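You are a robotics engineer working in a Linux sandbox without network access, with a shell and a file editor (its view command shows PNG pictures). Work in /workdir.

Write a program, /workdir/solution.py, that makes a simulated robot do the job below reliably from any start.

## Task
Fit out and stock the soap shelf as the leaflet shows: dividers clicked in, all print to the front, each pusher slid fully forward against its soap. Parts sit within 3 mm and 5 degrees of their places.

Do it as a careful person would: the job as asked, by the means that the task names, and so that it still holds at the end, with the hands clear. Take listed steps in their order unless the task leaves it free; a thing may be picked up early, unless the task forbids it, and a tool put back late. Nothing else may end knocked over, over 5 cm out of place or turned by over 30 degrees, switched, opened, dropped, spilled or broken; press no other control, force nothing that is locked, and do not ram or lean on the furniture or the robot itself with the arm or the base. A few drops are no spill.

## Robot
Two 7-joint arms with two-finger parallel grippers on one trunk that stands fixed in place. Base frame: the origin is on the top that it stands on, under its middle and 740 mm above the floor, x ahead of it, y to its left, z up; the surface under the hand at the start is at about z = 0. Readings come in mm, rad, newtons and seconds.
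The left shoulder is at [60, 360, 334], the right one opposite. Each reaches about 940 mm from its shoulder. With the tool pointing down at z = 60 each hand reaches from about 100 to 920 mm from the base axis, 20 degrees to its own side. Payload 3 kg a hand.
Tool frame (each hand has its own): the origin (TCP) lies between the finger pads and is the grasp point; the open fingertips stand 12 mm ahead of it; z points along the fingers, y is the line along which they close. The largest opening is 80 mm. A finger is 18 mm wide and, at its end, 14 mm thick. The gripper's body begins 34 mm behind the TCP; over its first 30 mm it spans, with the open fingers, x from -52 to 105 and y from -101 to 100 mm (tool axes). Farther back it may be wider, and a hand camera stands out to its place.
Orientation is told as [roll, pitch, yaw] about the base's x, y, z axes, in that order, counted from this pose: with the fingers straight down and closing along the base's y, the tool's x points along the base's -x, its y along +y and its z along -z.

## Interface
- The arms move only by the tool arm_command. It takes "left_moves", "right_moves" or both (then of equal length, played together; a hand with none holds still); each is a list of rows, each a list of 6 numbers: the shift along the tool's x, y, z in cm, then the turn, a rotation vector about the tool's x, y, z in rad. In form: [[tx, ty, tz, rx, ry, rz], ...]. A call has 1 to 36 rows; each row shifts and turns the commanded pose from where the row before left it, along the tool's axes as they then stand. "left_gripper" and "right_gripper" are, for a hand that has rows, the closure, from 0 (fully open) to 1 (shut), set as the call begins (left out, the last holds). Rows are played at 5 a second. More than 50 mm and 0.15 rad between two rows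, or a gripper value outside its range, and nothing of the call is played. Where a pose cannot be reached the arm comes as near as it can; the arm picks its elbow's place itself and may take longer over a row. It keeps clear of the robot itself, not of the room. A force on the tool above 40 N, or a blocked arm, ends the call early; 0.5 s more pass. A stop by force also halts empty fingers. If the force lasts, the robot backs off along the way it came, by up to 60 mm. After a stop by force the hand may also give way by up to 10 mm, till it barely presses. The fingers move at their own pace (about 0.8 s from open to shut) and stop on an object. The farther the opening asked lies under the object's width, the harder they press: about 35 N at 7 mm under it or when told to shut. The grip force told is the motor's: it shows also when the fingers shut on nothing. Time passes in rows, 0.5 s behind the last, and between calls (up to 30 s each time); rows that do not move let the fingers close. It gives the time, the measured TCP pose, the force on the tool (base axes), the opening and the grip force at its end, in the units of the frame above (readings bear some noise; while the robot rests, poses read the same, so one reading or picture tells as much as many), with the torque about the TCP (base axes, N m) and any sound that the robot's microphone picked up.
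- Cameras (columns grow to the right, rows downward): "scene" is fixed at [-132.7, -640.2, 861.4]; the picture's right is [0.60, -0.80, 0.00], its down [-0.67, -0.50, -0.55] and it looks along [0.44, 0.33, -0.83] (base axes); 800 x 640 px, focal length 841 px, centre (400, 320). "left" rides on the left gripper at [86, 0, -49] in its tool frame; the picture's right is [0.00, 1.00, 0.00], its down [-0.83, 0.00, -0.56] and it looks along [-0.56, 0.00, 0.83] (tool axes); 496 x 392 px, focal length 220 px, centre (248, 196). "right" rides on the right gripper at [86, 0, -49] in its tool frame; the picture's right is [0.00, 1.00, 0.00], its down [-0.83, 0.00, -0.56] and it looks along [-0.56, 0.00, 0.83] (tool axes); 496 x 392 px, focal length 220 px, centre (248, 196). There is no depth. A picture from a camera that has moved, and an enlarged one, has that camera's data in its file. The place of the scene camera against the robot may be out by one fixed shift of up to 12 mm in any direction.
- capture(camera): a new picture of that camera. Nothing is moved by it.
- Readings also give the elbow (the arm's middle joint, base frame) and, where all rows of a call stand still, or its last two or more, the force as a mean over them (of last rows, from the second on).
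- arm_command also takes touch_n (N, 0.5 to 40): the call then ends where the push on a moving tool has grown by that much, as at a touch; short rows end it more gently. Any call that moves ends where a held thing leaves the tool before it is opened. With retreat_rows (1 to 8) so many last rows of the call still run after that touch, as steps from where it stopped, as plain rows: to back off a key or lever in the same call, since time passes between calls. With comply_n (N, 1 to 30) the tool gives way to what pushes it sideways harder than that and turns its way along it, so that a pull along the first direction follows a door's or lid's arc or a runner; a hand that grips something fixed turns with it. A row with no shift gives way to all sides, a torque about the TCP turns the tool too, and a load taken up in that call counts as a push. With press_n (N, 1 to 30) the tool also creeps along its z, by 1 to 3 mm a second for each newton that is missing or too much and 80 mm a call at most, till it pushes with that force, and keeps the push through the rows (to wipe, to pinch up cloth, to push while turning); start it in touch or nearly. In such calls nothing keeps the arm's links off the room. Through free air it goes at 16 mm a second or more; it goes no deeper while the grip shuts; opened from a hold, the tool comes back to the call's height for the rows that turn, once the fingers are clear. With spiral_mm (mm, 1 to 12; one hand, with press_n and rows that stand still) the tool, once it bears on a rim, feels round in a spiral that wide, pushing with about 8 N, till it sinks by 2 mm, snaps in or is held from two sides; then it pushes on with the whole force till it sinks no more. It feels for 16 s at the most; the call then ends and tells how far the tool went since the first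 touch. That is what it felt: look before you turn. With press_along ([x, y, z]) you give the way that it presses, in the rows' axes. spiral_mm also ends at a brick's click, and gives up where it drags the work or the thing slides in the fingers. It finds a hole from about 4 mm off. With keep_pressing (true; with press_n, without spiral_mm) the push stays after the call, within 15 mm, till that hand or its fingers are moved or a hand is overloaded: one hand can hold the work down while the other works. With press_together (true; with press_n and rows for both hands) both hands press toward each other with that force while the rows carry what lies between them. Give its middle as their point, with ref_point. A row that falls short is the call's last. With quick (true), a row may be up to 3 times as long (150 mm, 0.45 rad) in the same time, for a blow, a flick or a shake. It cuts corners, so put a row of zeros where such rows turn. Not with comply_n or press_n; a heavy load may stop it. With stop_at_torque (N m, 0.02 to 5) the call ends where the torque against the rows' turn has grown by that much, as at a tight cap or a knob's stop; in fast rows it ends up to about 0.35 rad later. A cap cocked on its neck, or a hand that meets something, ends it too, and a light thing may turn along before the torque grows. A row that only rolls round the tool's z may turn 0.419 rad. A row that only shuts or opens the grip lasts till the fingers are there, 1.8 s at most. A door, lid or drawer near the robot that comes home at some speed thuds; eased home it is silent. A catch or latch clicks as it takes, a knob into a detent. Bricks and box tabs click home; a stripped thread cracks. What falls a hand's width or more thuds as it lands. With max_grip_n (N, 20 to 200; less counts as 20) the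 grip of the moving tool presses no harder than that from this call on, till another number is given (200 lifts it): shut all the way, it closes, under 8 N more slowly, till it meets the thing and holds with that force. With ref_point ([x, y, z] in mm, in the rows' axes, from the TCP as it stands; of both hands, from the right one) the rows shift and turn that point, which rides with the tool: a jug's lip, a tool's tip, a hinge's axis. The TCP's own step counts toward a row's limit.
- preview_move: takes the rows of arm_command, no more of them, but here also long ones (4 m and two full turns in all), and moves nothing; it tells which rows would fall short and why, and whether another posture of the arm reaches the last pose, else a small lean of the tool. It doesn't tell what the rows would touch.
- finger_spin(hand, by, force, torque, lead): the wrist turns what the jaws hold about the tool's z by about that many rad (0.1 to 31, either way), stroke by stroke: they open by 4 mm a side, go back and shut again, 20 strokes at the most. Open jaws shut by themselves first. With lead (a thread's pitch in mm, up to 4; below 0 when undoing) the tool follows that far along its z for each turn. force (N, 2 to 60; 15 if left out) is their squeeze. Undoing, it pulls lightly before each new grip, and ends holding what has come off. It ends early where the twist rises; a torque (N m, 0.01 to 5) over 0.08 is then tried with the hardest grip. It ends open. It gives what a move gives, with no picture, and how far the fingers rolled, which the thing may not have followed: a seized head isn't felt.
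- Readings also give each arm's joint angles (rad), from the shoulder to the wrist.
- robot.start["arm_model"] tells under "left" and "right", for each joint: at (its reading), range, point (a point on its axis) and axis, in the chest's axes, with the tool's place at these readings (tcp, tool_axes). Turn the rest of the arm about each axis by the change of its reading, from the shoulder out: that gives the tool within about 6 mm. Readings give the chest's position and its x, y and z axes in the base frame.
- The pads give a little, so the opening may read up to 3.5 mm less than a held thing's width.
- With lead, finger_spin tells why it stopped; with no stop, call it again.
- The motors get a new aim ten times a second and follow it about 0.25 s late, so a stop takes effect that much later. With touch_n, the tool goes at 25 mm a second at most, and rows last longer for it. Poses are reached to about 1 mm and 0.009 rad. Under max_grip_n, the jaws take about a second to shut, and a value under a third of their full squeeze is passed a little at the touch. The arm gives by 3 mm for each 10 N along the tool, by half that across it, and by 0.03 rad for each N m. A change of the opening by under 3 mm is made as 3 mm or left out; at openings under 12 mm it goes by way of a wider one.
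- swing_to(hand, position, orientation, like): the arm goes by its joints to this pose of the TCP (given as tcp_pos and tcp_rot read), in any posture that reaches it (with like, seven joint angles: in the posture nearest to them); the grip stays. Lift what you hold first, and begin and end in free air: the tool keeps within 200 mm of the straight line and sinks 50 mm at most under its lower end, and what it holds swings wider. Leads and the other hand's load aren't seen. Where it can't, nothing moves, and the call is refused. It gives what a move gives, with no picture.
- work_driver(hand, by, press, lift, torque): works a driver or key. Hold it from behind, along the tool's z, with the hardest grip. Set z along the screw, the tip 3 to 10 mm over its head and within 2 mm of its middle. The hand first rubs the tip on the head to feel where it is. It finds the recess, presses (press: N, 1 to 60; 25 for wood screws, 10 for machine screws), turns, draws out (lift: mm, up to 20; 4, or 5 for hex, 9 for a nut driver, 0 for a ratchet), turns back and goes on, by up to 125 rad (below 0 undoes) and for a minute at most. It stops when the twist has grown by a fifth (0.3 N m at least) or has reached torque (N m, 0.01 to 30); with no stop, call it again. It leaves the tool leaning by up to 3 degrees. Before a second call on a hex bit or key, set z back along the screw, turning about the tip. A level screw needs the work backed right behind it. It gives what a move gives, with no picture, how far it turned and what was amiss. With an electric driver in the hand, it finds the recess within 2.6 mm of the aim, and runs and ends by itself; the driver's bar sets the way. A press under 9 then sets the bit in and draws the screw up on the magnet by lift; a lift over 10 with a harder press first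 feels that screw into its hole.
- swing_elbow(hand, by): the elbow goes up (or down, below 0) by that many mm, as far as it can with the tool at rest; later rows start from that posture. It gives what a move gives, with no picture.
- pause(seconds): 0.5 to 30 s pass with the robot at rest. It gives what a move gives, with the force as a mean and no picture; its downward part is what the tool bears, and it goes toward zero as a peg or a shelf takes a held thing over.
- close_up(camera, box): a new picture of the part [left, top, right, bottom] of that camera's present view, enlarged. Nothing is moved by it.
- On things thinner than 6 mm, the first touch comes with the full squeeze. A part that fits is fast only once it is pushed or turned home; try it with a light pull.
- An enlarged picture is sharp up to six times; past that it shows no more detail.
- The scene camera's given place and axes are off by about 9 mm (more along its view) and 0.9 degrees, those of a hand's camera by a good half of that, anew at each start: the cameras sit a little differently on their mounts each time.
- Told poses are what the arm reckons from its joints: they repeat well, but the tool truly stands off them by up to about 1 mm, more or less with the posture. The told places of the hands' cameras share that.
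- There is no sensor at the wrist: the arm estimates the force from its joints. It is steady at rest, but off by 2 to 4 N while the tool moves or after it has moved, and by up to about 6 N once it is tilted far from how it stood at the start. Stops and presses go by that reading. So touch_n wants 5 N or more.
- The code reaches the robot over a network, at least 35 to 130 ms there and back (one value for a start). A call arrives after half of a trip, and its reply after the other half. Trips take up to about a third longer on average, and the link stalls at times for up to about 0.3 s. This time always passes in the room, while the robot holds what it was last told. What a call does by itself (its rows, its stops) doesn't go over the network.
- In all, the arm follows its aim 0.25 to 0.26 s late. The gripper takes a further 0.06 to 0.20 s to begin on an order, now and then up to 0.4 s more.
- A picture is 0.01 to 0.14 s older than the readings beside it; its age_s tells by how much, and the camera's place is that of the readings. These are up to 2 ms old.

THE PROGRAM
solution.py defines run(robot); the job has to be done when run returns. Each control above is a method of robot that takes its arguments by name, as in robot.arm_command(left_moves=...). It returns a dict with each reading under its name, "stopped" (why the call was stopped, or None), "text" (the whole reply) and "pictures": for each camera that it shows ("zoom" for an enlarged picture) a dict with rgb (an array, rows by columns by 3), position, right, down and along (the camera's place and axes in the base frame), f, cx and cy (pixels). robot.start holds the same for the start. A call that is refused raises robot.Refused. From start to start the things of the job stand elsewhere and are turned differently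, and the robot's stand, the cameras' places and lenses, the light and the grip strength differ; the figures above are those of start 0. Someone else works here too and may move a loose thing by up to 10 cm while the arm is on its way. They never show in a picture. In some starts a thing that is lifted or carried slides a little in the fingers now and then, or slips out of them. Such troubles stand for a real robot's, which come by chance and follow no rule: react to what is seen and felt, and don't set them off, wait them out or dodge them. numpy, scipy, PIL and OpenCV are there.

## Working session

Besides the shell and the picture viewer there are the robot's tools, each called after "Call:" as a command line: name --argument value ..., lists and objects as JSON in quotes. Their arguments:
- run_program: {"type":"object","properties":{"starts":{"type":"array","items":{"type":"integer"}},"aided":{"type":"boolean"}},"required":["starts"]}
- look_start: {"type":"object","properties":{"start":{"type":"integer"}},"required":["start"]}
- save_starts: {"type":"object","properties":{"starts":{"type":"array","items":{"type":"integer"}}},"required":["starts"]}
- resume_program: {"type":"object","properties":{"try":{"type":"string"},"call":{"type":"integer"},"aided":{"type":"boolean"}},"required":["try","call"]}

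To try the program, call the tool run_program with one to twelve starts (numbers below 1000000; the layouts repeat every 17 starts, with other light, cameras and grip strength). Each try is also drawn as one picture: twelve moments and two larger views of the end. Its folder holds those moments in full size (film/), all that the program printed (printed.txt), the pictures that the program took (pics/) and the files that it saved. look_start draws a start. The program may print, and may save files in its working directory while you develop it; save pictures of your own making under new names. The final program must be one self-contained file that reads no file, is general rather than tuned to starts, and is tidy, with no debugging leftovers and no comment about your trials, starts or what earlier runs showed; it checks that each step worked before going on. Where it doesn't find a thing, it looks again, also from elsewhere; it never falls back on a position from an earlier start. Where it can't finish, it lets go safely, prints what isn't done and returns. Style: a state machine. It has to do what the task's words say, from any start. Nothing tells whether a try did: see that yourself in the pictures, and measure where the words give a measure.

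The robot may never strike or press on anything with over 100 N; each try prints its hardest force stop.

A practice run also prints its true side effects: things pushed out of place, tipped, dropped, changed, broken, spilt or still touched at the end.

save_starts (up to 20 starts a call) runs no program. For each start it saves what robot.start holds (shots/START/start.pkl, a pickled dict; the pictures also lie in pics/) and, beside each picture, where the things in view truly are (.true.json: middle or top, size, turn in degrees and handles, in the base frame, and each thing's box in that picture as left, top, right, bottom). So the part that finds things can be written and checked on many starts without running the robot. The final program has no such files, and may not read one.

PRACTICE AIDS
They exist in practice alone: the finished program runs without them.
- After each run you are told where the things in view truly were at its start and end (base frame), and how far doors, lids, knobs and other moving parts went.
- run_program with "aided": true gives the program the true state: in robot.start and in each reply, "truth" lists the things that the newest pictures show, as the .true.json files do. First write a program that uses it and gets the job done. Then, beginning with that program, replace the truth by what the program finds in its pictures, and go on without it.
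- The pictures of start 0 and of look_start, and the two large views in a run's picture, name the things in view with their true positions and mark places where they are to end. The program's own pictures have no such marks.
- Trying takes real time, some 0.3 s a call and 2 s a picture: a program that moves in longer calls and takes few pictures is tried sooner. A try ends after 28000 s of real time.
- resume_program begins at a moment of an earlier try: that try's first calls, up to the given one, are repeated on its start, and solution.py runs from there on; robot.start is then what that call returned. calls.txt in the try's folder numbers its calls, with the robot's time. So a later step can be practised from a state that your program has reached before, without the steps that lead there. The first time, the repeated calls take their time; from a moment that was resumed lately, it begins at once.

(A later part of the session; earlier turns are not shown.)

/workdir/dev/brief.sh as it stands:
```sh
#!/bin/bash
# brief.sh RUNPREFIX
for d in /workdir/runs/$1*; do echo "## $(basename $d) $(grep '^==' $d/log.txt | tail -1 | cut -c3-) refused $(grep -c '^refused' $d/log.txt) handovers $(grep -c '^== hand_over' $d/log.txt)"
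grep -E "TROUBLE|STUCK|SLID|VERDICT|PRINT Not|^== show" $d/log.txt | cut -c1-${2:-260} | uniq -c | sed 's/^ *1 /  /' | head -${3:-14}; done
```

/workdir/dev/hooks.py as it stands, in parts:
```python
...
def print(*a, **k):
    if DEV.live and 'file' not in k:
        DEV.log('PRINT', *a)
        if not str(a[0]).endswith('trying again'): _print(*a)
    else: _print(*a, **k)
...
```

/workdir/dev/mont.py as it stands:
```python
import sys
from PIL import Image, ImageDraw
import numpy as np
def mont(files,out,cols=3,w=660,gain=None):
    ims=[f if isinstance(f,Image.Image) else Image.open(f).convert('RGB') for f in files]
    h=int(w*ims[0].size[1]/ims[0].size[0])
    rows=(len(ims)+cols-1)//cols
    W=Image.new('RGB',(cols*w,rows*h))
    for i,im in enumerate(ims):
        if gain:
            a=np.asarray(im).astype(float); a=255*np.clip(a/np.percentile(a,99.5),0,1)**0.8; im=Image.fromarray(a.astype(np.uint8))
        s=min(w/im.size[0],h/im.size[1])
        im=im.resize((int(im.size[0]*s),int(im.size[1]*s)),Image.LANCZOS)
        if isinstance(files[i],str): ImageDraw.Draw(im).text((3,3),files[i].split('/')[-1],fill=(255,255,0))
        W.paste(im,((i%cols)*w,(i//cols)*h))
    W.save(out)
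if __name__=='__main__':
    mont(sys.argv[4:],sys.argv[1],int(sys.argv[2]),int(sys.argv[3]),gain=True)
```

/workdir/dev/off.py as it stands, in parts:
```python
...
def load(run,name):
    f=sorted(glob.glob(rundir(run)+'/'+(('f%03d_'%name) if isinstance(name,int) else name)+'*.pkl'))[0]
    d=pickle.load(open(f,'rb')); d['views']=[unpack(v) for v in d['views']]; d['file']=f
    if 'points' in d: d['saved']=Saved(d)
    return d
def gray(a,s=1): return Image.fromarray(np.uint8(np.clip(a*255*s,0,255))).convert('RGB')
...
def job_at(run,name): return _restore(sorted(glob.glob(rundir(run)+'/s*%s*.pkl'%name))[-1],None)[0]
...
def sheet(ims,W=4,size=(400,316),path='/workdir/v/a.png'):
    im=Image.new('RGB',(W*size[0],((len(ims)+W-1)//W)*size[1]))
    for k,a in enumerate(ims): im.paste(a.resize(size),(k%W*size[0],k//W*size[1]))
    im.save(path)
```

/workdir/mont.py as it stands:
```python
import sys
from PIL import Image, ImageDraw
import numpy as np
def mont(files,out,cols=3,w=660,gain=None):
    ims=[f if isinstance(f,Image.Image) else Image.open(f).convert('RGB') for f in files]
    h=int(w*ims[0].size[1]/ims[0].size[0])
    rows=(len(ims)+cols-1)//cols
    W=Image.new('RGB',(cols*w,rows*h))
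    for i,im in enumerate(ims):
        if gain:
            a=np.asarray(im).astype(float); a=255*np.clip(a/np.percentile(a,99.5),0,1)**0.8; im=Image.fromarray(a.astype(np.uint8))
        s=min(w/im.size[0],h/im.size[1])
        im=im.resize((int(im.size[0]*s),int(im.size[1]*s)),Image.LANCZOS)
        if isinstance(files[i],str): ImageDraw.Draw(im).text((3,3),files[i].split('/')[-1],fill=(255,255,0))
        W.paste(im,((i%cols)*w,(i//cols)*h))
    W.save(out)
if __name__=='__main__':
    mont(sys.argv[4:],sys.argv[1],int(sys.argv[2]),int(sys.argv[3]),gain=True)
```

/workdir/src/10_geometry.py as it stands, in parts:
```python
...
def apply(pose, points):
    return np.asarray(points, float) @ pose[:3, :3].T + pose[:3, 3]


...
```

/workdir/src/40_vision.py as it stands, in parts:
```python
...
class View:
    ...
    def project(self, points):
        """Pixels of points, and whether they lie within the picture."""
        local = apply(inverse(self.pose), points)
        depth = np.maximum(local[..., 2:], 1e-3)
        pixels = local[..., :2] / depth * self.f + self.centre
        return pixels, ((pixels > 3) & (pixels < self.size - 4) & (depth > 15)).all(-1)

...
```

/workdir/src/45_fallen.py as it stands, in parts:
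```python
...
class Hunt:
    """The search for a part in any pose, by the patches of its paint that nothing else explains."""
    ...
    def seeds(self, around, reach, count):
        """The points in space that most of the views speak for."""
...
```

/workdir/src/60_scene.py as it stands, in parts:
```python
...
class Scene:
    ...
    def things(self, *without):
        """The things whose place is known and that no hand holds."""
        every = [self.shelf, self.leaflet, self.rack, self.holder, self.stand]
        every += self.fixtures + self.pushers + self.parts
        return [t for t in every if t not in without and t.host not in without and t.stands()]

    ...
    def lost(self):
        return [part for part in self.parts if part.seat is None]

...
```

Call:
run_program --starts '[323,325,400,401,402,403,404,405,406,407,412,414]' --aided true

```text
start 323: the program ran to its end; ended at 1463 s after 975 calls; force stops 0; side effects: none; picture: runs/055_start323/film.png
truly, at the start (base frame, mm): front stop middle [377.0, -555.0, 27.0], turned -102.0 degrees; rose soap ticket middle [299.0, -538.0, 21.0], turned -102.0 degrees; rose soap box middle [108.0, 199.0, 44.0], turned -106.0 degrees; rose soap box middle [516.0, -218.0, 44.0], turned -89.0 degrees; front stop middle [416.0, -564.0, 27.0], turned -102.0 degrees; lemon soap ticket middle [338.0, -547.0, 21.0], turned -102.0 degrees; lemon soap box middle [490.0, 290.0, 44.0], turned -176.0 degrees; lemon soap box middle [328.0, 23.0, 44.0], turned 43.0 degrees; front stop middle [456.0, -573.0, 27.0], turned -102.0 degrees; ocean soap ticket middle [260.0, -530.0, 21.0], turned -102.0 degrees; ocean soap box middle [315.0, 109.0, 44.0], turned -62.0 degrees; ocean soap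 box middle [560.0, 169.0, 44.0], turned 121.0 degrees; offer sign middle [425.0, 129.0, 82.0], turned -86.0 degrees; divider middle [371.0, -327.0, 30.0], turned -89.0 degrees; divider middle [371.0, -363.0, 30.0], turned -89.0 degrees; divider middle [372.0, -399.0, 30.0], turned -89.0 degrees
truly, at the end (base frame, mm): front stop middle [272.0, -85.0, 35.0], turned -89.0 degrees; rose soap ticket middle [233.0, -83.0, 29.0], turned -90.0 degrees; rose soap box middle [325.0, -84.0, 60.0], turned -90.0 degrees; rose soap box middle [293.0, -84.0, 60.0], turned -90.0 degrees; front stop middle [273.0, -216.0, 35.0], turned -90.0 degrees; lemon soap ticket middle [234.0, -151.0, 29.0], turned -90.0 degrees; lemon soap box middle [294.0, -150.0, 60.0], turned -90.0 degrees; lemon soap box middle [326.0, -150.0, 60.0], turned -90.0 degrees; front stop middle [271.0, -151.0, 35.0], turned -90.0 degrees; ocean soap ticket middle [233.0, -216.0, 29.0], turned -90.0 degrees; ocean soap box middle [326.0, -217.0, 60.0], turned -90.0 degrees; ocean soap box middle [294.0, -216.0, 60.0], turned -90.0 degrees; offer sign middle [434.0, -150.0, 90.0], turned -90.0 degrees; divider middle [350.0, -249.0, 38.0], turned -90.0 degrees; divider middle [350.0, -183.0, 38.0], turned -90.0 degrees; divider middle [350.0, -117.0, 38.0], turned -90.0 degrees
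The shelf is fitted out and stocked.

start 325: the program ran to its end; ended at 1661 s after 1076 calls; force stops 0; side effects: none; picture: runs/055_start325/film.png
truly, at the start (base frame, mm): front stop middle [344.0, -533.0, 27.0], turned -83.0 degrees; rose soap ticket middle [265.0, -542.0, 21.0], turned -83.0 degrees; rose soap box middle [271.0, 154.0, 44.0], turned 141.0 degrees; rose soap box middle [92.0, 58.0, 44.0], turned 6.0 degrees; front stop middle [384.0, -528.0, 27.0], turned -83.0 degrees; lemon soap ticket middle [304.0, -538.0, 21.0], turned -83.0 degrees; lemon soap box middle [551.0, 92.0, 44.0], turned -23.0 degrees; lemon soap box middle [159.0, 181.0, 44.0], turned -73.0 degrees; front stop middle [423.0, -523.0, 27.0], turned -83.0 degrees; ocean soap ticket middle [225.0, -547.0, 21.0], turned -83.0 degrees; offer sign middle [435.0, 105.0, 82.0], turned -101.0 degrees; divider middle [310.0, -310.0, 30.0], turned -94.0 degrees; divider middle [308.0, -345.0, 30.0], turned -94.0 degrees; divider middle [305.0, -381.0, 30.0], turned -94.0 degrees; divider middle [302.0, -417.0, 30.0], turned -94.0 degrees; leaflet middle [597.0, -196.0, 133.0], turned -85.0 degrees
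truly, at the end (base frame, mm): front stop middle [272.0, -84.0, 35.0], turned -89.0 degrees; rose soap ticket middle [233.0, -83.0, 29.0], turned -90.0 degrees; rose soap box middle [293.0, -83.0, 60.0], turned -90.0 degrees; rose soap box middle [325.0, -82.0, 60.0], turned -90.0 degrees; front stop middle [271.0, -215.0, 35.0], turned -90.0 degrees; lemon soap ticket middle [233.0, -149.0, 29.0], turned -90.0 degrees; lemon soap box middle [293.0, -149.0, 60.0], turned -90.0 degrees; lemon soap box middle [325.0, -149.0, 60.0], turned -90.0 degrees; front stop middle [271.0, -149.0, 35.0], turned -90.0 degrees; ocean soap ticket middle [235.0, -216.0, 28.0], turned -90.0 degrees; ocean soap box middle [293.0, -213.0, 60.0], turned -90.0 degrees; ocean soap box middle [325.0, -213.0, 60.0], turned -90.0 degrees; offer sign middle [434.0, -149.0, 90.0], turned -90.0 degrees; divider middle [349.0, -248.0, 38.0], turned -90.0 degrees; divider middle [349.0, -182.0, 38.0], turned -90.0 degrees; divider middle [349.0, -50.0, 38.0], turned -90.0 degrees
truly, parts that move: middle pusher slides from 0 (shut) to 118 (open) mm: 0 at the start, 0 to 0 on the way, 0 at the end; left pusher slides from 0 (shut) to 118 (open) mm: 0 at the start, 0 to 58 on the way, 58 at the end
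Not done: ocean ticket (it leans)

start 400: the program ran to its end; ended at 1734 s after 1130 calls; force stops 0; side effects: none; picture: runs/055_start400/film.png
truly, at the start (base frame, mm): front stop middle [280.0, -240.0, 27.0], turned -80.0 degrees; rose soap ticket middle [201.0, -254.0, 21.0], turned -80.0 degrees; rose soap box middle [309.0, 506.0, 44.0], turned 52.0 degrees; rose soap box middle [421.0, 637.0, 44.0], turned 46.0 degrees; front stop middle [320.0, -234.0, 27.0], turned -80.0 degrees; lemon soap ticket middle [241.0, -247.0, 21.0], turned -80.0 degrees; lemon soap box middle [234.0, 353.0, 44.0], turned 85.0 degrees; lemon soap box middle [353.0, 316.0, 44.0], turned -43.0 degrees; front stop middle [359.0, -227.0, 27.0], turned -80.0 degrees; ocean soap box middle [601.0, 336.0, 44.0], turned -172.0 degrees; ocean soap box middle [306.0, 419.0, 44.0], turned -126.0 degrees; offer sign middle [449.0, 393.0, 82.0], turned -82.0 degrees; divider middle [352.0, -17.0, 30.0], turned -96.0 degrees; divider middle [348.0, -53.0, 30.0], turned -96.0 degrees; divider middle [345.0, -89.0, 30.0], turned -96.0 degrees; divider middle [341.0, -125.0, 30.0], turned -96.0 degrees
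truly, at the end (base frame, mm): front stop middle [272.0, 84.0, 35.0], turned -90.0 degrees; rose soap ticket middle [234.0, 217.0, 29.0], turned -90.0 degrees; rose soap box middle [325.0, 217.0, 60.0], turned -90.0 degrees; rose soap box middle [293.0, 217.0, 60.0], turned -90.0 degrees; front stop middle [272.0, 150.0, 35.0], turned -90.0 degrees; lemon soap ticket middle [233.0, 151.0, 29.0], turned -90.0 degrees; lemon soap box middle [325.0, 151.0, 60.0], turned -90.0 degrees; lemon soap box middle [293.0, 150.0, 60.0], turned -90.0 degrees; front stop middle [271.0, 217.0, 35.0], turned -90.0 degrees; ocean soap ticket middle [234.0, 85.0, 29.0], turned -90.0 degrees; ocean soap box middle [325.0, 84.0, 60.0], turned -90.0 degrees; ocean soap box middle [293.0, 85.0, 60.0], turned -90.0 degrees; offer sign middle [433.0, 150.0, 90.0], turned -90.0 degrees; divider middle [349.0, 51.0, 38.0], turned -90.0 degrees; divider middle [349.0, 117.0, 38.0], turned -90.0 degrees; divider middle [349.0, 183.0, 38.0], turned -90.0 degrees
The shelf is fitted out and stocked.

start 401: the program ran to its end; ended at 1368 s after 892 calls; force stops 0; side effects: none; picture: runs/055_start401/film.png
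truly, at the start (base frame, mm): front stop middle [337.0, -363.0, 27.0], turned -85.0 degrees; rose soap ticket middle [257.0, -370.0, 21.0], turned -85.0 degrees; rose soap box middle [215.0, 258.0, 44.0], turned 117.0 degrees; rose soap box middle [213.0, 384.0, 44.0], turned -98.0 degrees; front stop middle [377.0, -359.0, 27.0], turned -85.0 degrees; lemon soap ticket middle [297.0, -366.0, 21.0], turned -85.0 degrees; lemon soap box middle [485.0, -23.0, 44.0], turned 64.0 degrees; lemon soap box middle [286.0, 362.0, 44.0], turned 121.0 degrees; ocean soap ticket middle [217.0, -373.0, 21.0], turned -85.0 degrees; ocean soap box middle [298.0, 233.0, 44.0], turned 28.0 degrees; ocean soap box middle [517.0, 426.0, 44.0], turned -26.0 degrees; offer sign middle [425.0, 375.0, 82.0], turned -99.0 degrees; divider middle [229.0, -129.0, 30.0], turned -89.0 degrees; divider middle [230.0, -165.0, 30.0], turned -89.0 degrees; divider middle [231.0, -201.0, 30.0], turned -89.0 degrees; divider middle [231.0, -237.0, 30.0], turned -89.0 degrees
truly, at the end (base frame, mm): front stop middle [271.0, 117.0, 35.0], turned -90.0 degrees; rose soap ticket middle [234.0, 116.0, 29.0], turned -90.0 degrees; rose soap box middle [294.0, 117.0, 60.0], turned -90.0 degrees; rose soap box middle [326.0, 116.0, 60.0], turned -90.0 degrees; front stop middle [271.0, 51.0, 35.0], turned -90.0 degrees; lemon soap ticket middle [234.0, 51.0, 29.0], turned -90.0 degrees; lemon soap box middle [326.0, 51.0, 60.0], turned -90.0 degrees; lemon soap box middle [294.0, 50.0, 60.0], turned -90.0 degrees; front stop middle [273.0, -15.0, 35.0], turned -90.0 degrees; ocean soap ticket middle [234.0, -16.0, 29.0], turned -90.0 degrees; ocean soap box middle [294.0, -15.0, 60.0], turned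 -90.0 degrees; ocean soap box middle [326.0, -16.0, 60.0], turned -90.0 degrees; offer sign middle [434.0, 50.0, 90.0], turned -90.0 degrees; divider middle [350.0, -49.0, 38.0], turned -90.0 degrees; divider middle [350.0, 17.0, 38.0], turned -90.0 degrees; divider middle [350.0, 83.0, 38.0], turned -90.0 degrees
The shelf is fitted out and stocked.

start 402: the program ran to its end; ended at 1564 s after 1032 calls; force stops 0; side effects: none; picture: runs/055_start402/film.png
truly, at the start (base frame, mm): front stop middle [336.0, -451.0, 27.0], turned -73.0 degrees; rose soap ticket middle [260.0, -474.0, 21.0], turned -73.0 degrees; rose soap box middle [69.0, 210.0, 44.0], turned -87.0 degrees; rose soap box middle [608.0, 273.0, 44.0], turned -175.0 degrees; front stop middle [375.0, -439.0, 27.0], turned -73.0 degrees; lemon soap ticket middle [298.0, -462.0, 21.0], turned -73.0 degrees; lemon soap box middle [328.0, 134.0, 44.0], turned -165.0 degrees; lemon soap box middle [535.0, 193.0, 44.0], turned -83.0 degrees; front stop middle [413.0, -428.0, 27.0], turned -73.0 degrees; ocean soap ticket middle [221.0, -485.0, 21.0], turned -73.0 degrees; ocean soap box middle [206.0, 174.0, 44.0], turned 156.0 degrees; ocean soap box middle [290.0, 438.0, 44.0], turned -69.0 degrees; offer sign middle [429.0, 249.0, 82.0], turned -89.0 degrees; divider middle [330.0, -231.0, 30.0], turned -96.0 degrees; divider middle [326.0, -266.0, 30.0], turned -96.0 degrees; divider middle [322.0, -302.0, 30.0], turned -96.0 degrees
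truly, at the end (base frame, mm): front stop middle [273.0, -50.0, 35.0], turned -90.0 degrees; rose soap ticket middle [234.0, 17.0, 29.0], turned -90.0 degrees; rose soap box middle [326.0, 16.0, 60.0], turned -90.0 degrees; rose soap box middle [294.0, 17.0, 60.0], turned -90.0 degrees; front stop middle [271.0, 16.0, 35.0], turned -90.0 degrees; lemon soap ticket middle [234.0, -50.0, 29.0], turned -90.0 degrees; lemon soap box middle [294.0, -51.0, 60.0], turned -90.0 degrees; lemon soap box middle [326.0, -49.0, 60.0], turned -90.0 degrees; front stop middle [273.0, -116.0, 35.0], turned -91.0 degrees; ocean soap ticket middle [233.0, -116.0, 29.0], turned -90.0 degrees; ocean soap box middle [294.0, -115.0, 60.0], turned -90.0 degrees; ocean soap box middle [326.0, -115.0, 60.0], turned -90.0 degrees; offer sign middle [435.0, -49.0, 90.0], turned -90.0 degrees; divider middle [350.0, -149.0, 38.0], turned -90.0 degrees; divider middle [350.0, -83.0, 38.0], turned -90.0 degrees; divider middle [350.0, -17.0, 38.0], turned -90.0 degrees
The shelf is fitted out and stocked.

start 403: the program ran to its end; ended at 1281 s after 863 calls; force stops 0; side effects: none; picture: runs/055_start403/film.png
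truly, at the start (base frame, mm): front stop middle [320.0, -568.0, 27.0], turned -103.0 degrees; rose soap ticket middle [242.0, -550.0, 21.0], turned -103.0 degrees; rose soap box middle [567.0, 177.0, 44.0], turned 30.0 degrees; front stop middle [359.0, -577.0, 27.0], turned -103.0 degrees; lemon soap ticket middle [281.0, -559.0, 21.0], turned -103.0 degrees; lemon soap box middle [113.0, 177.0, 44.0], turned -11.0 degrees; lemon soap box middle [482.0, 75.0, 44.0], turned 3.0 degrees; front stop middle [398.0, -586.0, 27.0], turned -103.0 degrees; ocean soap ticket middle [203.0, -541.0, 21.0], turned -103.0 degrees; ocean soap box middle [291.0, 342.0, 44.0], turned -10.0 degrees; ocean soap box middle [197.0, 8.0, 44.0], turned -18.0 degrees; offer sign middle [428.0, 172.0, 82.0], turned -91.0 degrees; divider middle [292.0, -318.0, 30.0], turned -102.0 degrees; divider middle [284.0, -353.0, 30.0], turned -102.0 degrees; divider middle [276.0, -388.0, 30.0], turned -102.0 degrees; divider middle [268.0, -423.0, 30.0], turned -102.0 degrees
truly, at the end (base frame, mm): front stop middle [273.0, -84.0, 35.0], turned -89.0 degrees; rose soap ticket middle [234.0, -84.0, 29.0], turned -89.0 degrees; rose soap box middle [294.0, -83.0, 60.0], turned -90.0 degrees; rose soap box middle [326.0, -84.0, 60.0], turned -90.0 degrees; front stop middle [273.0, -216.0, 35.0], turned -90.0 degrees; lemon soap ticket middle [235.0, -149.0, 29.0], turned -90.0 degrees; lemon soap box middle [326.0, -149.0, 60.0], turned -90.0 degrees; lemon soap box middle [294.0, -150.0, 60.0], turned -90.0 degrees; front stop middle [273.0, -150.0, 35.0], turned -90.0 degrees; ocean soap ticket middle [234.0, -216.0, 29.0], turned -90.0 degrees; ocean soap box middle [294.0, -217.0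, 60.0], turned -90.0 degrees; ocean soap box middle [326.0, -216.0, 60.0], turned -90.0 degrees; offer sign middle [432.0, -150.0, 90.0], turned -90.0 degrees; divider middle [350.0, -117.0, 38.0], turned -90.0 degrees; divider middle [350.0, -51.0, 38.0], turned -90.0 degrees; divider middle [350.0, -183.0, 38.0], turned -90.0 degrees
The shelf is fitted out and stocked.

start 404: the program ran to its end; ended at 1232 s after 831 calls; force stops 0; side effects: none; picture: runs/055_start404/film.png
truly, at the start (base frame, mm): front stop middle [364.0, -341.0, 27.0], turned -80.0 degrees; rose soap ticket middle [286.0, -355.0, 21.0], turned -80.0 degrees; rose soap box middle [269.0, 407.0, 44.0], turned -32.0 degrees; front stop middle [404.0, -335.0, 27.0], turned -80.0 degrees; lemon soap ticket middle [325.0, -348.0, 21.0], turned -80.0 degrees; lemon soap box middle [388.0, 247.0, 44.0], turned -172.0 degrees; lemon soap box middle [241.0, 313.0, 44.0], turned 116.0 degrees; front stop middle [443.0, -328.0, 27.0], turned -80.0 degrees; ocean soap ticket middle [246.0, -361.0, 21.0], turned -80.0 degrees; ocean soap box middle [431.0, 468.0, 44.0], turned -39.0 degrees; offer sign middle [583.0, 295.0, 82.0], turned -74.0 degrees; divider middle [307.0, -119.0, 30.0], turned -75.0 degrees; divider middle [317.0, -154.0, 30.0], turned -75.0 degrees; divider middle [326.0, -189.0, 30.0], turned -75.0 degrees; divider middle [335.0, -223.0, 30.0], turned -75.0 degrees; leaflet middle [588.0, -101.0, 133.0], turned -93.0 degrees
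truly, at the end (base frame, mm): front stop middle [271.0, 117.0, 35.0], turned -90.0 degrees; rose soap ticket middle [234.0, 117.0, 29.0], turned -89.0 degrees; rose soap box middle [326.0, 116.0, 60.0], turned -90.0 degrees; rose soap box middle [294.0, 115.0, 60.0], turned -90.0 degrees; front stop middle [273.0, 50.0, 35.0], turned -90.0 degrees; lemon soap ticket middle [233.0, 50.0, 29.0], turned -90.0 degrees; lemon soap box middle [326.0, 50.0, 60.0], turned -90.0 degrees; lemon soap box middle [294.0, 49.0, 60.0], turned -90.0 degrees; front stop middle [272.0, -16.0, 35.0], turned -89.0 degrees; ocean soap ticket middle [233.0, -16.0, 29.0], turned -90.0 degrees; ocean soap box middle [326.0, -17.0, 60.0], turned -90.0 degrees; ocean soap box middle [294.0, -15.0, 60.0], turned -90.0 degrees; offer sign middle [434.0, 50.0, 90.0], turned -90.0 degrees; divider middle [350.0, -49.0, 38.0], turned -90.0 degrees; divider middle [350.0, 17.0, 38.0], turned -90.0 degrees; divider middle [350.0, 83.0, 38.0], turned -90.0 degrees
truly, parts that move: left pusher slides from 0 (shut) to 118 (open) mm: -0 at the start, -0 to -0 on the way, 0 at the end; right pusher slides from 0 (shut) to 118 (open) mm: 0 at the start, 0 to 58 on the way, 58 at the end; middle pusher slides from 0 (shut) to 118 (open) mm: 0 at the start, 0 to 0 on the way, 0 at the end
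The shelf is fitted out and stocked.

start 405: the program ran to its end; ended at 1244 s after 835 calls; force stops 0; side effects: none; picture: runs/055_start405/film.png
truly, at the start (base frame, mm): front stop middle [371.0, -340.0, 27.0], turned -77.0 degrees; rose soap ticket middle [293.0, -358.0, 21.0], turned -77.0 degrees; rose soap box middle [245.0, 427.0, 44.0], turned -52.0 degrees; rose soap box middle [490.0, 15.0, 44.0], turned -100.0 degrees; front stop middle [410.0, -330.0, 27.0], turned -77.0 degrees; lemon soap ticket middle [332.0, -349.0, 21.0], turned -77.0 degrees; lemon soap box middle [168.0, 95.0, 44.0], turned 59.0 degrees; lemon soap box middle [286.0, 299.0, 44.0], turned 119.0 degrees; front stop middle [449.0, -321.0, 27.0], turned -77.0 degrees; ocean soap ticket middle [255.0, -368.0, 21.0], turned -77.0 degrees; ocean soap box middle [130.0, 185.0, 44.0], turned -85.0 degrees; ocean soap box middle [435.0, 418.0, 44.0], turned 18.0 degrees; offer sign middle [361.0, 280.0, 82.0], turned -90.0 degrees; divider middle [305.0, -120.0, 30.0], turned -99.0 degrees; divider middle [299.0, -156.0, 30.0], turned -99.0 degrees; divider middle [293.0, -191.0, 30.0], turned -99.0 degrees
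truly, at the end (base frame, mm): front stop middle [271.0, 115.0, 35.0], turned -90.0 degrees; rose soap ticket middle [232.0, 115.0, 29.0], turned -90.0 degrees; rose soap box middle [293.0, 115.0, 60.0], turned -90.0 degrees; front stop middle [272.0, 48.0, 35.0], turned -90.0 degrees; lemon soap ticket middle [234.0, 49.0, 29.0], turned -89.0 degrees; lemon soap box middle [293.0, 47.0, 60.0], turned -90.0 degrees; lemon soap box middle [325.0, 50.0, 60.0], turned -90.0 degrees; front stop middle [273.0, -18.0, 35.0], turned -90.0 degrees; ocean soap ticket middle [234.0, -18.0, 29.0], turned -90.0 degrees; ocean soap box middle [294.0, -16.0, 60.0], turned -90.0 degrees; divider middle [350.0, 16.0, 38.0], turned -90.0 degrees; divider middle [349.0, 82.0, 38.0], turned -90.0 degrees
The shelf is fitted out and stocked.

start 406: the program ran to its end; ended at 1291 s after 880 calls; force stops 0; side effects: none; picture: runs/055_start406/film.png
truly, at the start (base frame, mm): front stop middle [370.0, -336.0, 27.0], turned -91.0 degrees; rose soap ticket middle [290.0, -335.0, 21.0], turned -91.0 degrees; rose soap box middle [517.0, 379.0, 44.0], turned 168.0 degrees; rose soap box middle [253.0, 456.0, 44.0], turned 87.0 degrees; front stop middle [410.0, -337.0, 27.0], turned -91.0 degrees; lemon soap ticket middle [330.0, -336.0, 21.0], turned -91.0 degrees; lemon soap box middle [295.0, 267.0, 44.0], turned 107.0 degrees; lemon soap box middle [369.0, 454.0, 44.0], turned 124.0 degrees; front stop middle [450.0, -337.0, 27.0], turned -91.0 degrees; ocean soap ticket middle [250.0, -334.0, 21.0], turned -91.0 degrees; ocean soap box middle [399.0, 167.0, 44.0], turned 103.0 degrees; ocean soap box middle [171.0, 71.0, 44.0], turned 132.0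 degrees; offer sign middle [451.0, 285.0, 82.0], turned -90.0 degrees; divider middle [318.0, -153.0, 30.0], turned -93.0 degrees; divider middle [316.0, -189.0, 30.0], turned -93.0 degrees; divider middle [314.0, -225.0, 30.0], turned -93.0 degrees
truly, at the end (base frame, mm): rose soap box middle [293.0, 67.0, 60.0], turned -90.0 degrees; lemon soap ticket middle [346.0, -335.0, 17.0], turned -91.0 degrees; lemon soap box middle [293.0, 0.0, 60.0], turned -90.0 degrees; ocean soap box middle [293.0, -66.0, 60.0], turned -90.0 degrees; ocean soap box middle [325.0, -66.0, 60.0], turned -90.0 degrees; offer sign middle [451.0, 285.0, 82.0], turned -90.0 degrees; divider middle [349.0, -99.0, 38.0], turned -90.0 degrees; divider middle [349.0, 99.0, 38.0], turned -90.0 degrees
the lemon ticket is not to be found
Not done: lemon ticket, sign

start 407: the program ran to its end; ended at 1448 s after 1003 calls; force stops 0; side effects: none; picture: runs/055_start407/film.png
truly, at the start (base frame, mm): front stop middle [338.0, -241.0, 27.0], turned -96.0 degrees; rose soap ticket middle [259.0, -233.0, 21.0], turned -96.0 degrees; rose soap box middle [307.0, 527.0, 44.0], turned -30.0 degrees; front stop middle [378.0, -245.0, 27.0], turned -96.0 degrees; lemon soap ticket middle [298.0, -237.0, 21.0], turned -96.0 degrees; lemon soap box middle [271.0, 427.0, 44.0], turned 128.0 degrees; lemon soap box middle [232.0, 316.0, 44.0], turned 32.0 degrees; front stop middle [418.0, -249.0, 27.0], turned -96.0 degrees; ocean soap ticket middle [219.0, -229.0, 21.0], turned -96.0 degrees; ocean soap box middle [404.0, 317.0, 44.0], turned -131.0 degrees; ocean soap box middle [531.0, 450.0, 44.0], turned -24.0 degrees; offer sign middle [449.0, 474.0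, 82.0], turned -92.0 degrees; divider middle [318.0, -39.0, 30.0], turned -90.0 degrees; divider middle [318.0, -75.0, 30.0], turned -90.0 degrees; divider middle [318.0, -111.0, 30.0], turned -90.0 degrees; divider middle [318.0, -147.0, 30.0], turned -90.0 degrees
truly, at the end (base frame, mm): front stop middle [273.0, 149.0, 35.0], turned -90.0 degrees; rose soap ticket middle [234.0, 216.0, 29.0], turned -90.0 degrees; rose soap box middle [326.0, 215.0, 60.0], turned -90.0 degrees; rose soap box middle [294.0, 217.0, 60.0], turned -90.0 degrees; front stop middle [273.0, 217.0, 35.0], turned -90.0 degrees; lemon soap ticket middle [234.0, 150.0, 29.0], turned -90.0 degrees; lemon soap box middle [326.0, 150.0, 60.0], turned -90.0 degrees; lemon soap box middle [294.0, 149.0, 60.0], turned -90.0 degrees; front stop middle [273.0, 83.0, 35.0], turned -90.0 degrees; ocean soap ticket middle [234.0, 84.0, 29.0], turned -90.0 degrees; ocean soap box middle [326.0, 84.0, 60.0], turned -90.0 degrees; ocean soap box middle [294.0, 84.0, 60.0], turned -90.0 degrees; offer sign middle [433.0, 150.0, 90.0], turned -90.0 degrees; divider middle [350.0, 51.0, 38.0], turned -90.0 degrees; divider middle [350.0, 117.0, 38.0], turned -90.0 degrees; divider middle [350.0, 183.0, 38.0], turned -90.0 degrees
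solution.py:1656: RuntimeWarning: Mean of empty slice.
  DEV.log('   paint %.2f' % paint.mean())  # dev
  ret = ret.dtype.type(ret / rcount)
The shelf is fitted out and stocked.

start 412: the program ran to its end; ended at 1582 s after 965 calls; force stops 0; side effects: none; picture: runs/055_start412/film.png
truly, at the start (base frame, mm): front stop middle [273.0, -568.0, 27.0], turned -94.0 degrees; rose soap ticket middle [193.0, -563.0, 21.0], turned -94.0 degrees; rose soap box middle [94.0, -22.0, 44.0], turned -69.0 degrees; rose soap box middle [448.0, -151.0, 44.0], turned 131.0 degrees; front stop middle [313.0, -571.0, 27.0], turned -94.0 degrees; lemon soap ticket middle [233.0, -566.0, 21.0], turned -94.0 degrees; lemon soap box middle [282.0, 248.0, 44.0], turned 13.0 degrees; front stop middle [353.0, -574.0, 27.0], turned -94.0 degrees; ocean soap ticket middle [153.0, -560.0, 21.0], turned -94.0 degrees; ocean soap box middle [197.0, 178.0, 44.0], turned -162.0 degrees; ocean soap box middle [410.0, 244.0, 44.0], turned 101.0 degrees; offer sign middle [423.0, 81.0, 82.0], turned -97.0 degrees; divider middle [343.0, -366.0, 30.0], turned -99.0 degrees; divider middle [338.0, -401.0, 30.0], turned -99.0 degrees; divider middle [332.0, -437.0, 30.0], turned -99.0 degrees; divider middle [327.0, -472.0, 30.0], turned -99.0 degrees
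truly, at the end (base frame, mm): front stop middle [223.0, -200.0, 35.0], turned -90.0 degrees; rose soap ticket middle [184.0, -135.0, 29.0], turned -90.0 degrees; rose soap box middle [276.0, -133.0, 60.0], turned -90.0 degrees; rose soap box middle [244.0, -134.0, 60.0], turned -90.0 degrees; front stop middle [223.0, -265.0, 35.0], turned -90.0 degrees; lemon soap ticket middle [183.0, -200.0, 29.0], turned -90.0 degrees; lemon soap box middle [244.0, -200.0, 60.0], turned -90.0 degrees; lemon soap box middle [276.0, -200.0, 60.0], turned -90.0 degrees; front stop middle [223.0, -134.0, 35.0], turned -90.0 degrees; ocean soap ticket middle [185.0, -266.0, 29.0], turned -90.0 degrees; ocean soap box middle [276.0, -267.0, 60.0], turned -90.0 degrees; ocean soap box middle [244.0, -266.0, 60.0], turned -90.0 degrees; offer sign middle [384.0, -200.0, 90.0], turned -90.0 degrees; divider middle [300.0, -101.0, 38.0], turned -90.0 degrees; divider middle [300.0, -299.0, 38.0], turned -90.0 degrees; divider middle [300.0, -233.0, 38.0], turned -90.0 degrees
The shelf is fitted out and stocked.

start 414: the program ran to its end; ended at 2296 s after 1391 calls; force stops 0; side effects: none; picture: runs/055_start414/film.png
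truly, at the start (base frame, mm): front stop middle [258.0, -587.0, 27.0], turned -77.0 degrees; rose soap ticket middle [180.0, -604.0, 21.0], turned -77.0 degrees; front stop middle [297.0, -578.0, 27.0], turned -77.0 degrees; lemon soap ticket middle [219.0, -595.0, 21.0], turned -77.0 degrees; lemon soap box middle [484.0, -8.0, 44.0], turned -103.0 degrees; front stop middle [336.0, -569.0, 27.0], turned -77.0 degrees; ocean soap ticket middle [141.0, -613.0, 21.0], turned -77.0 degrees; ocean soap box middle [92.0, 29.0, 44.0], turned -53.0 degrees; ocean soap box middle [80.0, 129.0, 44.0], turned -92.0 degrees; offer sign middle [376.0, 111.0, 82.0], turned -85.0 degrees; divider middle [309.0, -376.0, 30.0], turned -91.0 degrees; divider middle [309.0, -412.0, 30.0], turned -91.0 degrees; divider middle [309.0, -448.0, 30.0], turned -91.0 degrees; divider middle [308.0, -484.0, 30.0], turned -91.0 degrees; leaflet middle [562.0, -333.0, 133.0], turned -92.0 degrees; left pusher middle [357.0, -134.0, 44.0], slid to -0.0 (shut 0.0, open 118.0)
truly, at the end (base frame, mm): front stop middle [223.0, -265.0, 35.0], turned -90.0 degrees; rose soap ticket middle [185.0, -134.0, 29.0], turned -90.0 degrees; rose soap box middle [276.0, -134.0, 60.0], turned -90.0 degrees; rose soap box middle [244.0, -134.0, 60.0], turned -90.0 degrees; front stop middle [223.0, -201.0, 35.0], turned -90.0 degrees; lemon soap ticket middle [184.0, -200.0, 29.0], turned -90.0 degrees; lemon soap box middle [276.0, -200.0, 60.0], turned -90.0 degrees; lemon soap box middle [244.0, -201.0, 60.0], turned -90.0 degrees; front stop middle [223.0, -135.0, 35.0], turned -90.0 degrees; ocean soap ticket middle [185.0, -266.0, 29.0], turned -90.0 degrees; ocean soap box middle [276.0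, -265.0, 60.0], turned -90.0 degrees; ocean soap box middle [244.0, -267.0, 60.0], turned -90.0 degrees; offer sign middle [381.0, -201.0, 90.0], turned -90.0 degrees; divider middle [300.0, -101.0, 38.0], turned -90.0 degrees; divider middle [300.0, -299.0, 38.0], turned -90.0 degrees; divider middle [300.0, -167.0, 38.0], turned -90.0 degrees
truly, parts that move: left pusher slides from 0 (shut) to 118 (open) mm: -0 at the start, -0 to -0 on the way, 0 at the end; middle pusher slides from 0 (shut) to 118 (open) mm: 0 at the start, 0 to 0 on the way, 0 at the end; right pusher slides from 0 (shut) to 118 (open) mm: 0 at the start, 0 to 0 on the way, 0 at the end
The shelf is fitted out and stocked.
```

```bash
cd /workdir; dev/brief.sh 055 230 12
```

```text
## 055_start323  report  call 973 t=1463 real=1080 refused 4 handovers 2
  TROUBLE the lemon soap has slipped out of the left hand
  == show  call 450 t=660 real=507
  TROUBLE the lemon soap has slipped out of the left hand
  VERDICT ['divider ?', 'front stop [-1.5 -1.4  0. ] tilt 5 yaw 0']
## 055_start325  report  call 1074 t=1660 real=1204 refused 3 handovers 0
      2    SLID
  TROUBLE the lemon soap has slipped out of the right hand
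  TROUBLE the sign is not where it was
     SLID
  PRINT Not done: ocean ticket (it leans)
  VERDICT ['divider [-3.3  2.9  0. ] tilt 0 yaw 1', 'divider ?', 'divider [-0.7  2.9  0. ] tilt 0 yaw 1', 'divider [0.5 2.9 0. ] tilt 0 yaw 1', 'front stop [-2.1  1.4  0. ] tilt 4 yaw 1', 'front stop [-0.8  1.4  0. ] tilt 4 yaw 1', 
## 055_start400  report  call 1128 t=1734 real=1296 refused 0 handovers 5
  TROUBLE the front stop met something over its place
     SLID
  TROUBLE the ocean soap has slipped out of the left hand
  TROUBLE the ocean ticket has slipped out of the right hand
  == show  call 840 t=1297 real=1046
  VERDICT ['divider ?']
## 055_start401  report  call 890 t=1368 real=1041 refused 3 handovers 4
     SLID
  VERDICT ['divider ?', 'front stop [-1.3  0.8  0. ] tilt 4 yaw 0', 'front stop [-1.3  0.8  0. ] tilt 4 yaw 0']
## 055_start402  report  call 1030 t=1564 real=1151 refused 6 handovers 1
  TROUBLE the ocean soap has slipped out of the right hand
  TROUBLE the lemon soap has slipped out of the left hand
     SLID
  VERDICT ['divider ?', 'front stop [-1.8 -0.4 -0. ] tilt 4 yaw -0']
## 055_start403  report  call 861 t=1281 real=978 refused 2 handovers 0
  VERDICT ['divider ?']
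## 055_start404  report  call 829 t=1232 real=1008 refused 0 handovers 2
  VERDICT ['divider ?']
## 055_start405  report  call 833 t=1243 real=1007 refused 1 handovers 2
  VERDICT ['divider ?', 'front stop [-0.4  0.6  0. ] tilt 5 yaw -1']
## 055_start406  report  call 878 t=1291 real=963 refused 3 handovers 0
  TROUBLE the lemon soap has slipped out of the left hand
  TROUBLE the lemon ticket has slipped out of the left hand
  STUCK the lemon ticket is not to be found
  PRINT Not done: lemon ticket, sign
  VERDICT ['front stop ?', 'front stop ?', 'front stop ?', 'rose ticket ?', 'lemon ticket ?', 'sign ?']
## 055_start407  report  call 1001 t=1448 real=1083 refused 0 handovers 0
     SLID
  TROUBLE the shelf is not where it was
  TROUBLE the sign did not go all the way in
  VERDICT ['divider ?']
## 055_start412  report  call 963 t=1582 real=1215 refused 1 handovers 3
      2    SLID
  VERDICT ['divider ?']
## 055_start414  report  call 1389 t=2296 real=1704 refused 10 handovers 11
  TROUBLE the divider has slipped out of the right hand
     SLID
  TROUBLE the left hand did not close on the ocean ticket
  TROUBLE the ocean ticket has slipped out of the left hand
  == show  call 1050 t=1734 real=1398
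  TROUBLE the ocean ticket has slipped out of the right hand
  == show  call 1115 t=1844 real=1448
      2    SLID
  VERDICT ['divider ?']
```

```bash
cd /workdir; cat src/45_fallen.py; n=$(grep -a -n 'TROUBLE the lemon ticket' runs/055_start406/log.txt | cut -d: -f1); sed -n "$((n-12)),\$p" runs/055_start406/log.txt | grep -av '^    swing' | cut -c1-200 | head -60; ls runs/055_start406 | grep 'v_\|search'
```

```text
AGAINST = -1.2                     # the vote of a pixel that does not look like the part


def paints_of(thing):
    """The paints that a thing shows, its own first."""
    return {DIVIDER: ['white', 'slate'], STOP: ['slate', 'white'], SIGN: ['red', 'white', 'rose'],
            BOX: [thing.flavour, 'white', 'slate'], TICKET: [thing.flavour, 'white'],
            PUSHER: ['orange', 'red'], RACK: [], HOLDER: [], STAND: []
            }.get(thing.shape, ['white', 'slate'])


def likeness(view, part):
    """A picture of how much each pixel looks like a part's paint, or like the pale print on it."""
    paint = view.cue(paints_of(part)[0])
    if part.shape not in PRINTS:
        return paint
    return np.maximum(paint, view.cue('pale') * cv2.dilate(paint, np.ones((15, 15), np.uint8)))


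class Hunt:
    """The search for a part in any pose, by the patches of its paint that nothing else explains."""

    def __init__(self, views, part, things):
        self.views, self.shape = views, part.shape
        self.blocks, self.table = blocks_of(things), table_under(things)
        self.maps = [self.votes(view, part, things) for view in views]

    def votes(self, view, part, things):
        """Pictures of the known things' depth, and of what speaks for (+1) or against the part."""
        paint, owners = paints_of(part)[0], [t for t in things for _ in t.shape.blocks]
        depth, number = view.render(self.blocks + view.hands)
        hands = len(view.hands)
        alike = [paint in paints_of(t) for t in owners] + [True] * hands + [False]
        printed = [(t.shape in (LEAFLET, ARM_BASE) and part.shape is not SIGN)
                   or (t.shape, t.flavour) == (BOX, paint) for t in owners]
        printed = np.array(printed + [False] * (hands + 1))
        surface = np.array([k + 1 if t.shape is SHELF else 0 for k, t in enumerate(owners)]
                           + [0] * (hands + 1))
        patches = view.patches()
        counts = np.zeros((patches.max() + 1, len(surface)))
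        np.add.at(counts, (patches, surface[number]), np.array(alike)[number])
        explained = counts.max(1) > 0.75 * np.bincount(patches.ravel())
        nearest = ndimage.distance_transform_edt(patches == 0, return_indices=True)[1]
        news = np.float32(~explained[patches[tuple(nearest)]] & ~printed[number]
                          & (view.render([self.table])[1] == 0))
        own = view.cue(paint)
        if part.shape is DIVIDER:      # its sides take on the table's tone when it stands
            own = ramp(own, 0.05, 0.45)
        elif part.shape is not STOP:
            print_on_it = cv2.dilate(own * news, np.ones((15, 15), np.uint8)) * view.cue('white')
            own = np.maximum(view.cue('whole ' + paint), print_on_it)
        return cv2.erode(depth, np.ones((3, 3), np.uint8)), own * (1 - AGAINST * news) + AGAINST

    def lookup(self, k, local, votes):
        """The votes at points in a camera's frame, and whether the points are in sight."""
        view, z = self.views[k], np.maximum(local[..., 2], 1)
        u, v = ((local[..., j] * np.float32(view.f) / z + np.float32(view.centre[j] + 0.5)) for j in (0, 1))
        inside = (u > 0) & (u < view.size[0]) & (v > 0) & (v < view.size[1])
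        pixel = np.int32(v * inside) * view.size[0] + np.int32(u * inside)
        return votes.ravel()[pixel], inside & (z < self.maps[k][0].ravel()[pixel] + 3)

    def blurred(self, width, around):
        """The pictures of the votes, smoothed over so many mm at that point."""
        return [cv2.GaussianBlur(votes, (0, 0), np.clip(
                    width * view.f / np.linalg.norm(around - view.pose[:3, 3]), 0.5, 12))
                for view, (_, votes) in zip(self.views, self.maps)]

    def seeds(self, around, reach, count):
        """The points in space that most of the views speak for."""
        grid = np.mgrid[-reach:reach:7, -reach:reach:7, 2:120:9].reshape(3, -1).T + around * (1, 1, 0)
        grid = grid[Solids([self.table]).distance(grid * (1, 1, 0)) < 10]
        total, seen = np.zeros((2, len(grid)))
        for k, votes in enumerate(self.blurred(5, around)):
            vote, sight = self.lookup(k, np.float32(apply(inverse(self.views[k].pose), grid)), votes)
            total, seen = total + vote * sight, seen + sight
        worth, found = (total + AGAINST) / (seen + 1), []
        for _ in range(count):
            best = grid[worth.argmax()]
            found.append(best)
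            worth[np.linalg.norm(grid - best, axis=1) < 28] = -9
        return np.array(found)

    def worth(self, rots, middles, blurred, solids):
        """How much the votes speak for each pose, less for hiding, sinking in or floating."""
        points, normals = self.shape.skin
        points, total, shown = points - np.float32(self.shape.middle), 0, 0
        normals = normals / (len(blurred) * abs(normals).sum(0).max() / 2)
        for k, votes in enumerate(blurred):
            seat = np.float32(inverse(self.views[k].pose))
            turned, shifts = (seat[:3, :3] @ rots).swapaxes(1, 2), np.float32(apply(seat, middles))
            area = np.maximum(-times(turned, unit(shifts)) @ normals.T, 0)
            vote, sight = self.lookup(k, points @ turned + shifts[:, None], votes)
            total, shown = total + (area * vote * sight).sum(1), shown + (area * sight).sum(1)
        outer = np.r_[points[::6], np.float32(self.shape.corners - self.shape.middle) * 0.9]
        outer = outer @ rots.swapaxes(1, 2) + middles[:, None]
        gap = np.minimum(solids.distance(outer), outer[..., 2])
        return (total - 0.3 * ramp(shown, 0.1, 0)
                - 0.03 * np.clip(-gap, 0, 3).mean(1) - 0.01 * np.maximum(gap.min(1) - 5, 0))

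    def roam(self, seed, solids):
        """Poses that start in all attitudes at a seed and improve by ever smaller random steps."""
        random, size = np.random.default_rng(0), np.linalg.norm(self.shape.high - self.shape.low)
        square = Rotation.create_group('O').as_matrix()[random.integers(24, size=1600)]
        rots = np.float32(np.r_[turn(Z, random.uniform(0, 7, 1600)) @ square,
                                Rotation.from_quat(random.normal(size=(800, 4))).as_matrix()])
        middles = np.float32(seed + random.normal(0, size / 8, (2400, 3)) * (1, 1, 0.3))
        for scale in (1, 0.8, 0.6, 0.45, 0.3, 0.2, 0.15, 0.1, 0.05, 0.03):
            keep, brood = int(3 + 40 * scale), int(min(30 / scale, 100))
            blurred = self.blurred(4 * scale, seed)
            best = np.argsort(-self.worth(rots, middles, blurred, solids))[:keep]
            noise = random.normal(0, scale, (keep * brood, 6)) * (random.random((keep * brood, 6)) < 0.5)
            noise[::brood] = 0
            turns = np.float32(Rotation.from_rotvec(noise[:, 3:] * 0.35).as_matrix())
            rots = turns @ rots[best].repeat(brood, 0)
            middles = middles[best].repeat(brood, 0) + np.float32(noise[:, :3] * size / 7)
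            worth = self.worth(rots, middles, blurred, solids).reshape(keep, brood)
            best = worth.argmax(1) + brood * np.arange(keep)
            rots, middles = rots[best], middles[best]
        poses = np.tile(np.eye(4), (len(rots), 1, 1))
        poses[:, :3, :3], poses[:, :3, 3] = orthonormal(np.float64(rots)), middles
        return list(poses @ frame(*-self.shape.middle))

    def run(self, around, reach, guesses):
        """The likeliest pose near a point or at one of the guesses, or None if none is likely."""
        shape, seeds = self.shape, self.seeds(around, reach, 4)
        spots = np.array([*seeds, *(pose[:3, 3] for pose in guesses)])
        near = Solids(self.blocks).gaps(spots).min(0) < np.linalg.norm(shape.high - shape.low)
        solids = Solids([self.table] + list(itertools.compress(self.blocks, near)))
        poses = [pose for seed in seeds for pose in self.roam(seed, solids)[:2]]
        if shape is STOP:
            poses += [pose @ frame(y=23, z=23, roll=np.pi / 2) for pose in poses[::2]]
        fits = [Fit(self.views, shape, pose, (5, 5, 5, 0.12, 0.12, 0.12), self.blocks, shape.middle)
                for pose in poses + guesses]
        poses = np.float32([fit.pose @ frame(*shape.middle) for fit in fits])
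        worth = self.worth(poses[:, :3, :3], poses[:, :3, 3], self.blurred(0.3, seeds[0]), solids)
        support = np.array([fit.support for fit in fits])
        DEV.log('   hunt', [(round(float(s), 2), round(float(f), 2)) for s, f in zip(worth, support)])  # dev
        guessed = np.arange(len(fits)) >= len(fits) - len(guesses)
        worth[guessed & (worth > -0.2) & (worth < 0.1)] = 0.1
        likely = (worth > 0.02) & (support > np.interp(worth, (0, 0.15, 0.3, 1), (0.82, 0.76, 0.59, 0.45)))
        best = (worth + support + likely).argmax()
        DEV.fit('hunt', fits[best])  # dev
        return fits[best].pose if likely[best] else None
== next_step  call 690 t=1029 real=796
== choose  call 690 t=1029 real=796
  plan lemon ticket [ 329. -335.] lemon ticket cost 4.1 [('left', 'Z/y o5 l0 a0', 0, 121), ('left', 'Z/y o5 l0 a0', 6, 113)]
== approach  call 690 t=1029 real=802
   fit 123 holder sup 0.90 n 164 d [-0.16 -0.68  0.13] [-0.   0.   0.6]
== grasp  call 695 t=1040 real=806
    glide l [ 328.5 -335.9   63. ] err [-1.1 -0.1 -0.3] [-3.  4.  6.] F [ 1.  0. -0.] w 68.1  
   fit 124 resting lemon ticket sup 1.00 n 164 d [0.32 0.05 1.42] [ -2.1 -13.5   3.1]
    glide l [ 328.8 -335.8   55.4] err [ 0.3  0.1 -0. ] [-3.  4.  3.] F [1. 0. 0.] w 68.1  
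    glide l [ 328.8 -335.8   45.4] err [-0.   0.   0.6] [ 3. -2. -6.] F [ 0.  0. -0.] w 68.1 {'touch_n': 7} 
   closed 51.2 [0.4 0.1 0. ] [-0.03 -0.05 -0.58  0.    0.    0.01]
    glide l [ 328.8 -335.9   76. ] err [ 0.2 -0.1 -0.9] [0. 0. 0.] F [ 0.  0. -1.] w 51.2  
TROUBLE the lemon ticket has slipped out of the left hand
PRINT the lemon ticket has slipped out of the left hand; trying again
== recover  call 703 t=1051 real=812
== next_step  call 704 t=1056 real=813
== search  call 704 t=1056 real=813
   hunt [(0.08, 0.74), (0.1, 0.65), (0.09, 0.77), (0.11, 0.54), (0.1, 0.65), (0.1, 0.7), (0.12, 0.65), (0.1, 0.65), (-1.74, 0.29), (-0.01, 0.59)]
   fit 125 hunt sup 0.77 n 840 d [ 4.37 -2.82  0.42] [ 21.7  38.6 -40.5]
   hunt [(0.1, 0.73), (0.12, 0.69), (0.09, 0.75), (0.1, 0.63), (0.13, 0.73), (0.12, 0.68), (0.09, 0.64), (0.03, 0.56), (-1.65, 0.42), (-0.03, 0.55)]
   fit 126 hunt sup 0.73 n 664 d [-2.85 -3.5   1.7 ] [ 44.6 -15.2  32. ]
   hunt [(0.1, 0.7), (0.09, 0.7), (0.13, 0.6), (0.08, 0.57), (0.11, 0.68), (0.12, 0.6), (0.13, 0.68), (0.09, 0.7), (-1.67, 0.36), (-0.01, 0.52)]
   fit 127 hunt sup 0.68 n 671 d [ 1.31  3.62 -1.02] [-37.  -26.9 -34.6]
   hunt [(0.14, 0.63), (0.11, 0.68), (0.14, 0.61), (0.14, 0.65), (0.14, 0.69), (0.14, 0.72), (0.12, 0.67), (0.13, 0.53), (-1.73, 0.29), (0.0, 0.6)]
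   fit 128 hunt sup 0.72 n 752 d [ 0.16  3.38 -1.14] [ 4.4 43.8 16.4]
   hunt [(0.08, 0.64), (0.11, 0.67), (0.1, 0.68), (0.1, 0.73), (0.12, 0.67), (0.08, 0.77), (0.1, 0.66), (0.13, 0.63), (-1.66, 0.28), (-0.02, 0.52)]
   fit 129 hunt sup 0.77 n 785 d [-5.79 -1.73 -4.12] [-113.2   -6.7   66.2]
   hunt [(0.08, 0.69), (0.12, 0.64), (0.1, 0.76), (0.09, 0.65), (0.1, 0.75), (0.11, 0.66), (0.1, 0.75), (0.05, 0.63), (-1.7, 0.33), (-0.01, 0.52)]
   fit 130 hunt sup 0.76 n 858 d [ 5.61 -3.77  1.75] [ 57.4  44.3 -79.4]
   hunt [(0.15, 0.67), (0.12, 0.72), (0.13, 0.69), (0.1, 0.7), (0.15, 0.67), (0.14, 0.67), (0.1, 0.63), (0.08, 0.57), (-1.73, 0.28), (-0.0, 0.53)]
   fit 131 hunt sup 0.72 n 909 d [-4.48  3.9   0.37] [ 77.2  73.4 -19.3]
STUCK the lemon ticket is not to be found
PRINT the lemon ticket is not to be found
== give_up  call 875 t=1283 real=960
== finish  call 875 t=1283 real=960
== report  call 878 t=1291 real=963
PRINT Not done: lemon ticket, sign
VERDICT ['front stop ?', 'front stop ?', 'front stop ?', 'rose ticket ?', 'lemon ticket ?', 'sign ?']
s0482_search.pkl
s0704_search.pkl
v_round0499.pkl
v_round0514.pkl
v_round0724.pkl
v_round0765.pkl
v_round0782.pkl
v_round0800.pkl
v_round0841.pkl
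v_round0858.pkl
v_round0875.pkl
v_survey.pkl
```

```bash
cd /workdir/dev; cat > t119.py <<'E'
from off import *
run='055_start406'
job=job_at(run,'0704_search'); sc=job.scene; part=sc.lost()[0]
V=load(run,'v_round0724')['views']
H=Hunt(V,part,sc.things(part))
ims=[]
P=np.array([346,-335,17.])
for v,(d,votes) in zip(V,H.maps):
    u=v.project(P)[0].astype(int); box=(u[0]-70,u[1]-55,u[0]+70,u[1]+55)
    ims.append(Image.fromarray(v.rgb).crop(box))
for v,(d,votes) in zip(V,H.maps):
    u=v.project(P)[0].astype(int); box=(u[0]-70,u[1]-55,u[0]+70,u[1]+55)
    ims.append(gray((votes+1.2)/2.2).crop(box))
ims+= [gray((m[1]+1.2)/2.2) for m in H.maps]
sheet(ims,len(V),(420,330))
print(H.seeds(apply(part.last_seen[0],part.shape.middle),230,4))
E
python3 t119.py
```

```text
[[ 344.06 -320.95   20.  ]
 [ 337.06 -348.95   20.  ]
 [ 344.06 -334.95   47.  ]
 [ 351.06 -306.95   47.  ]]
```

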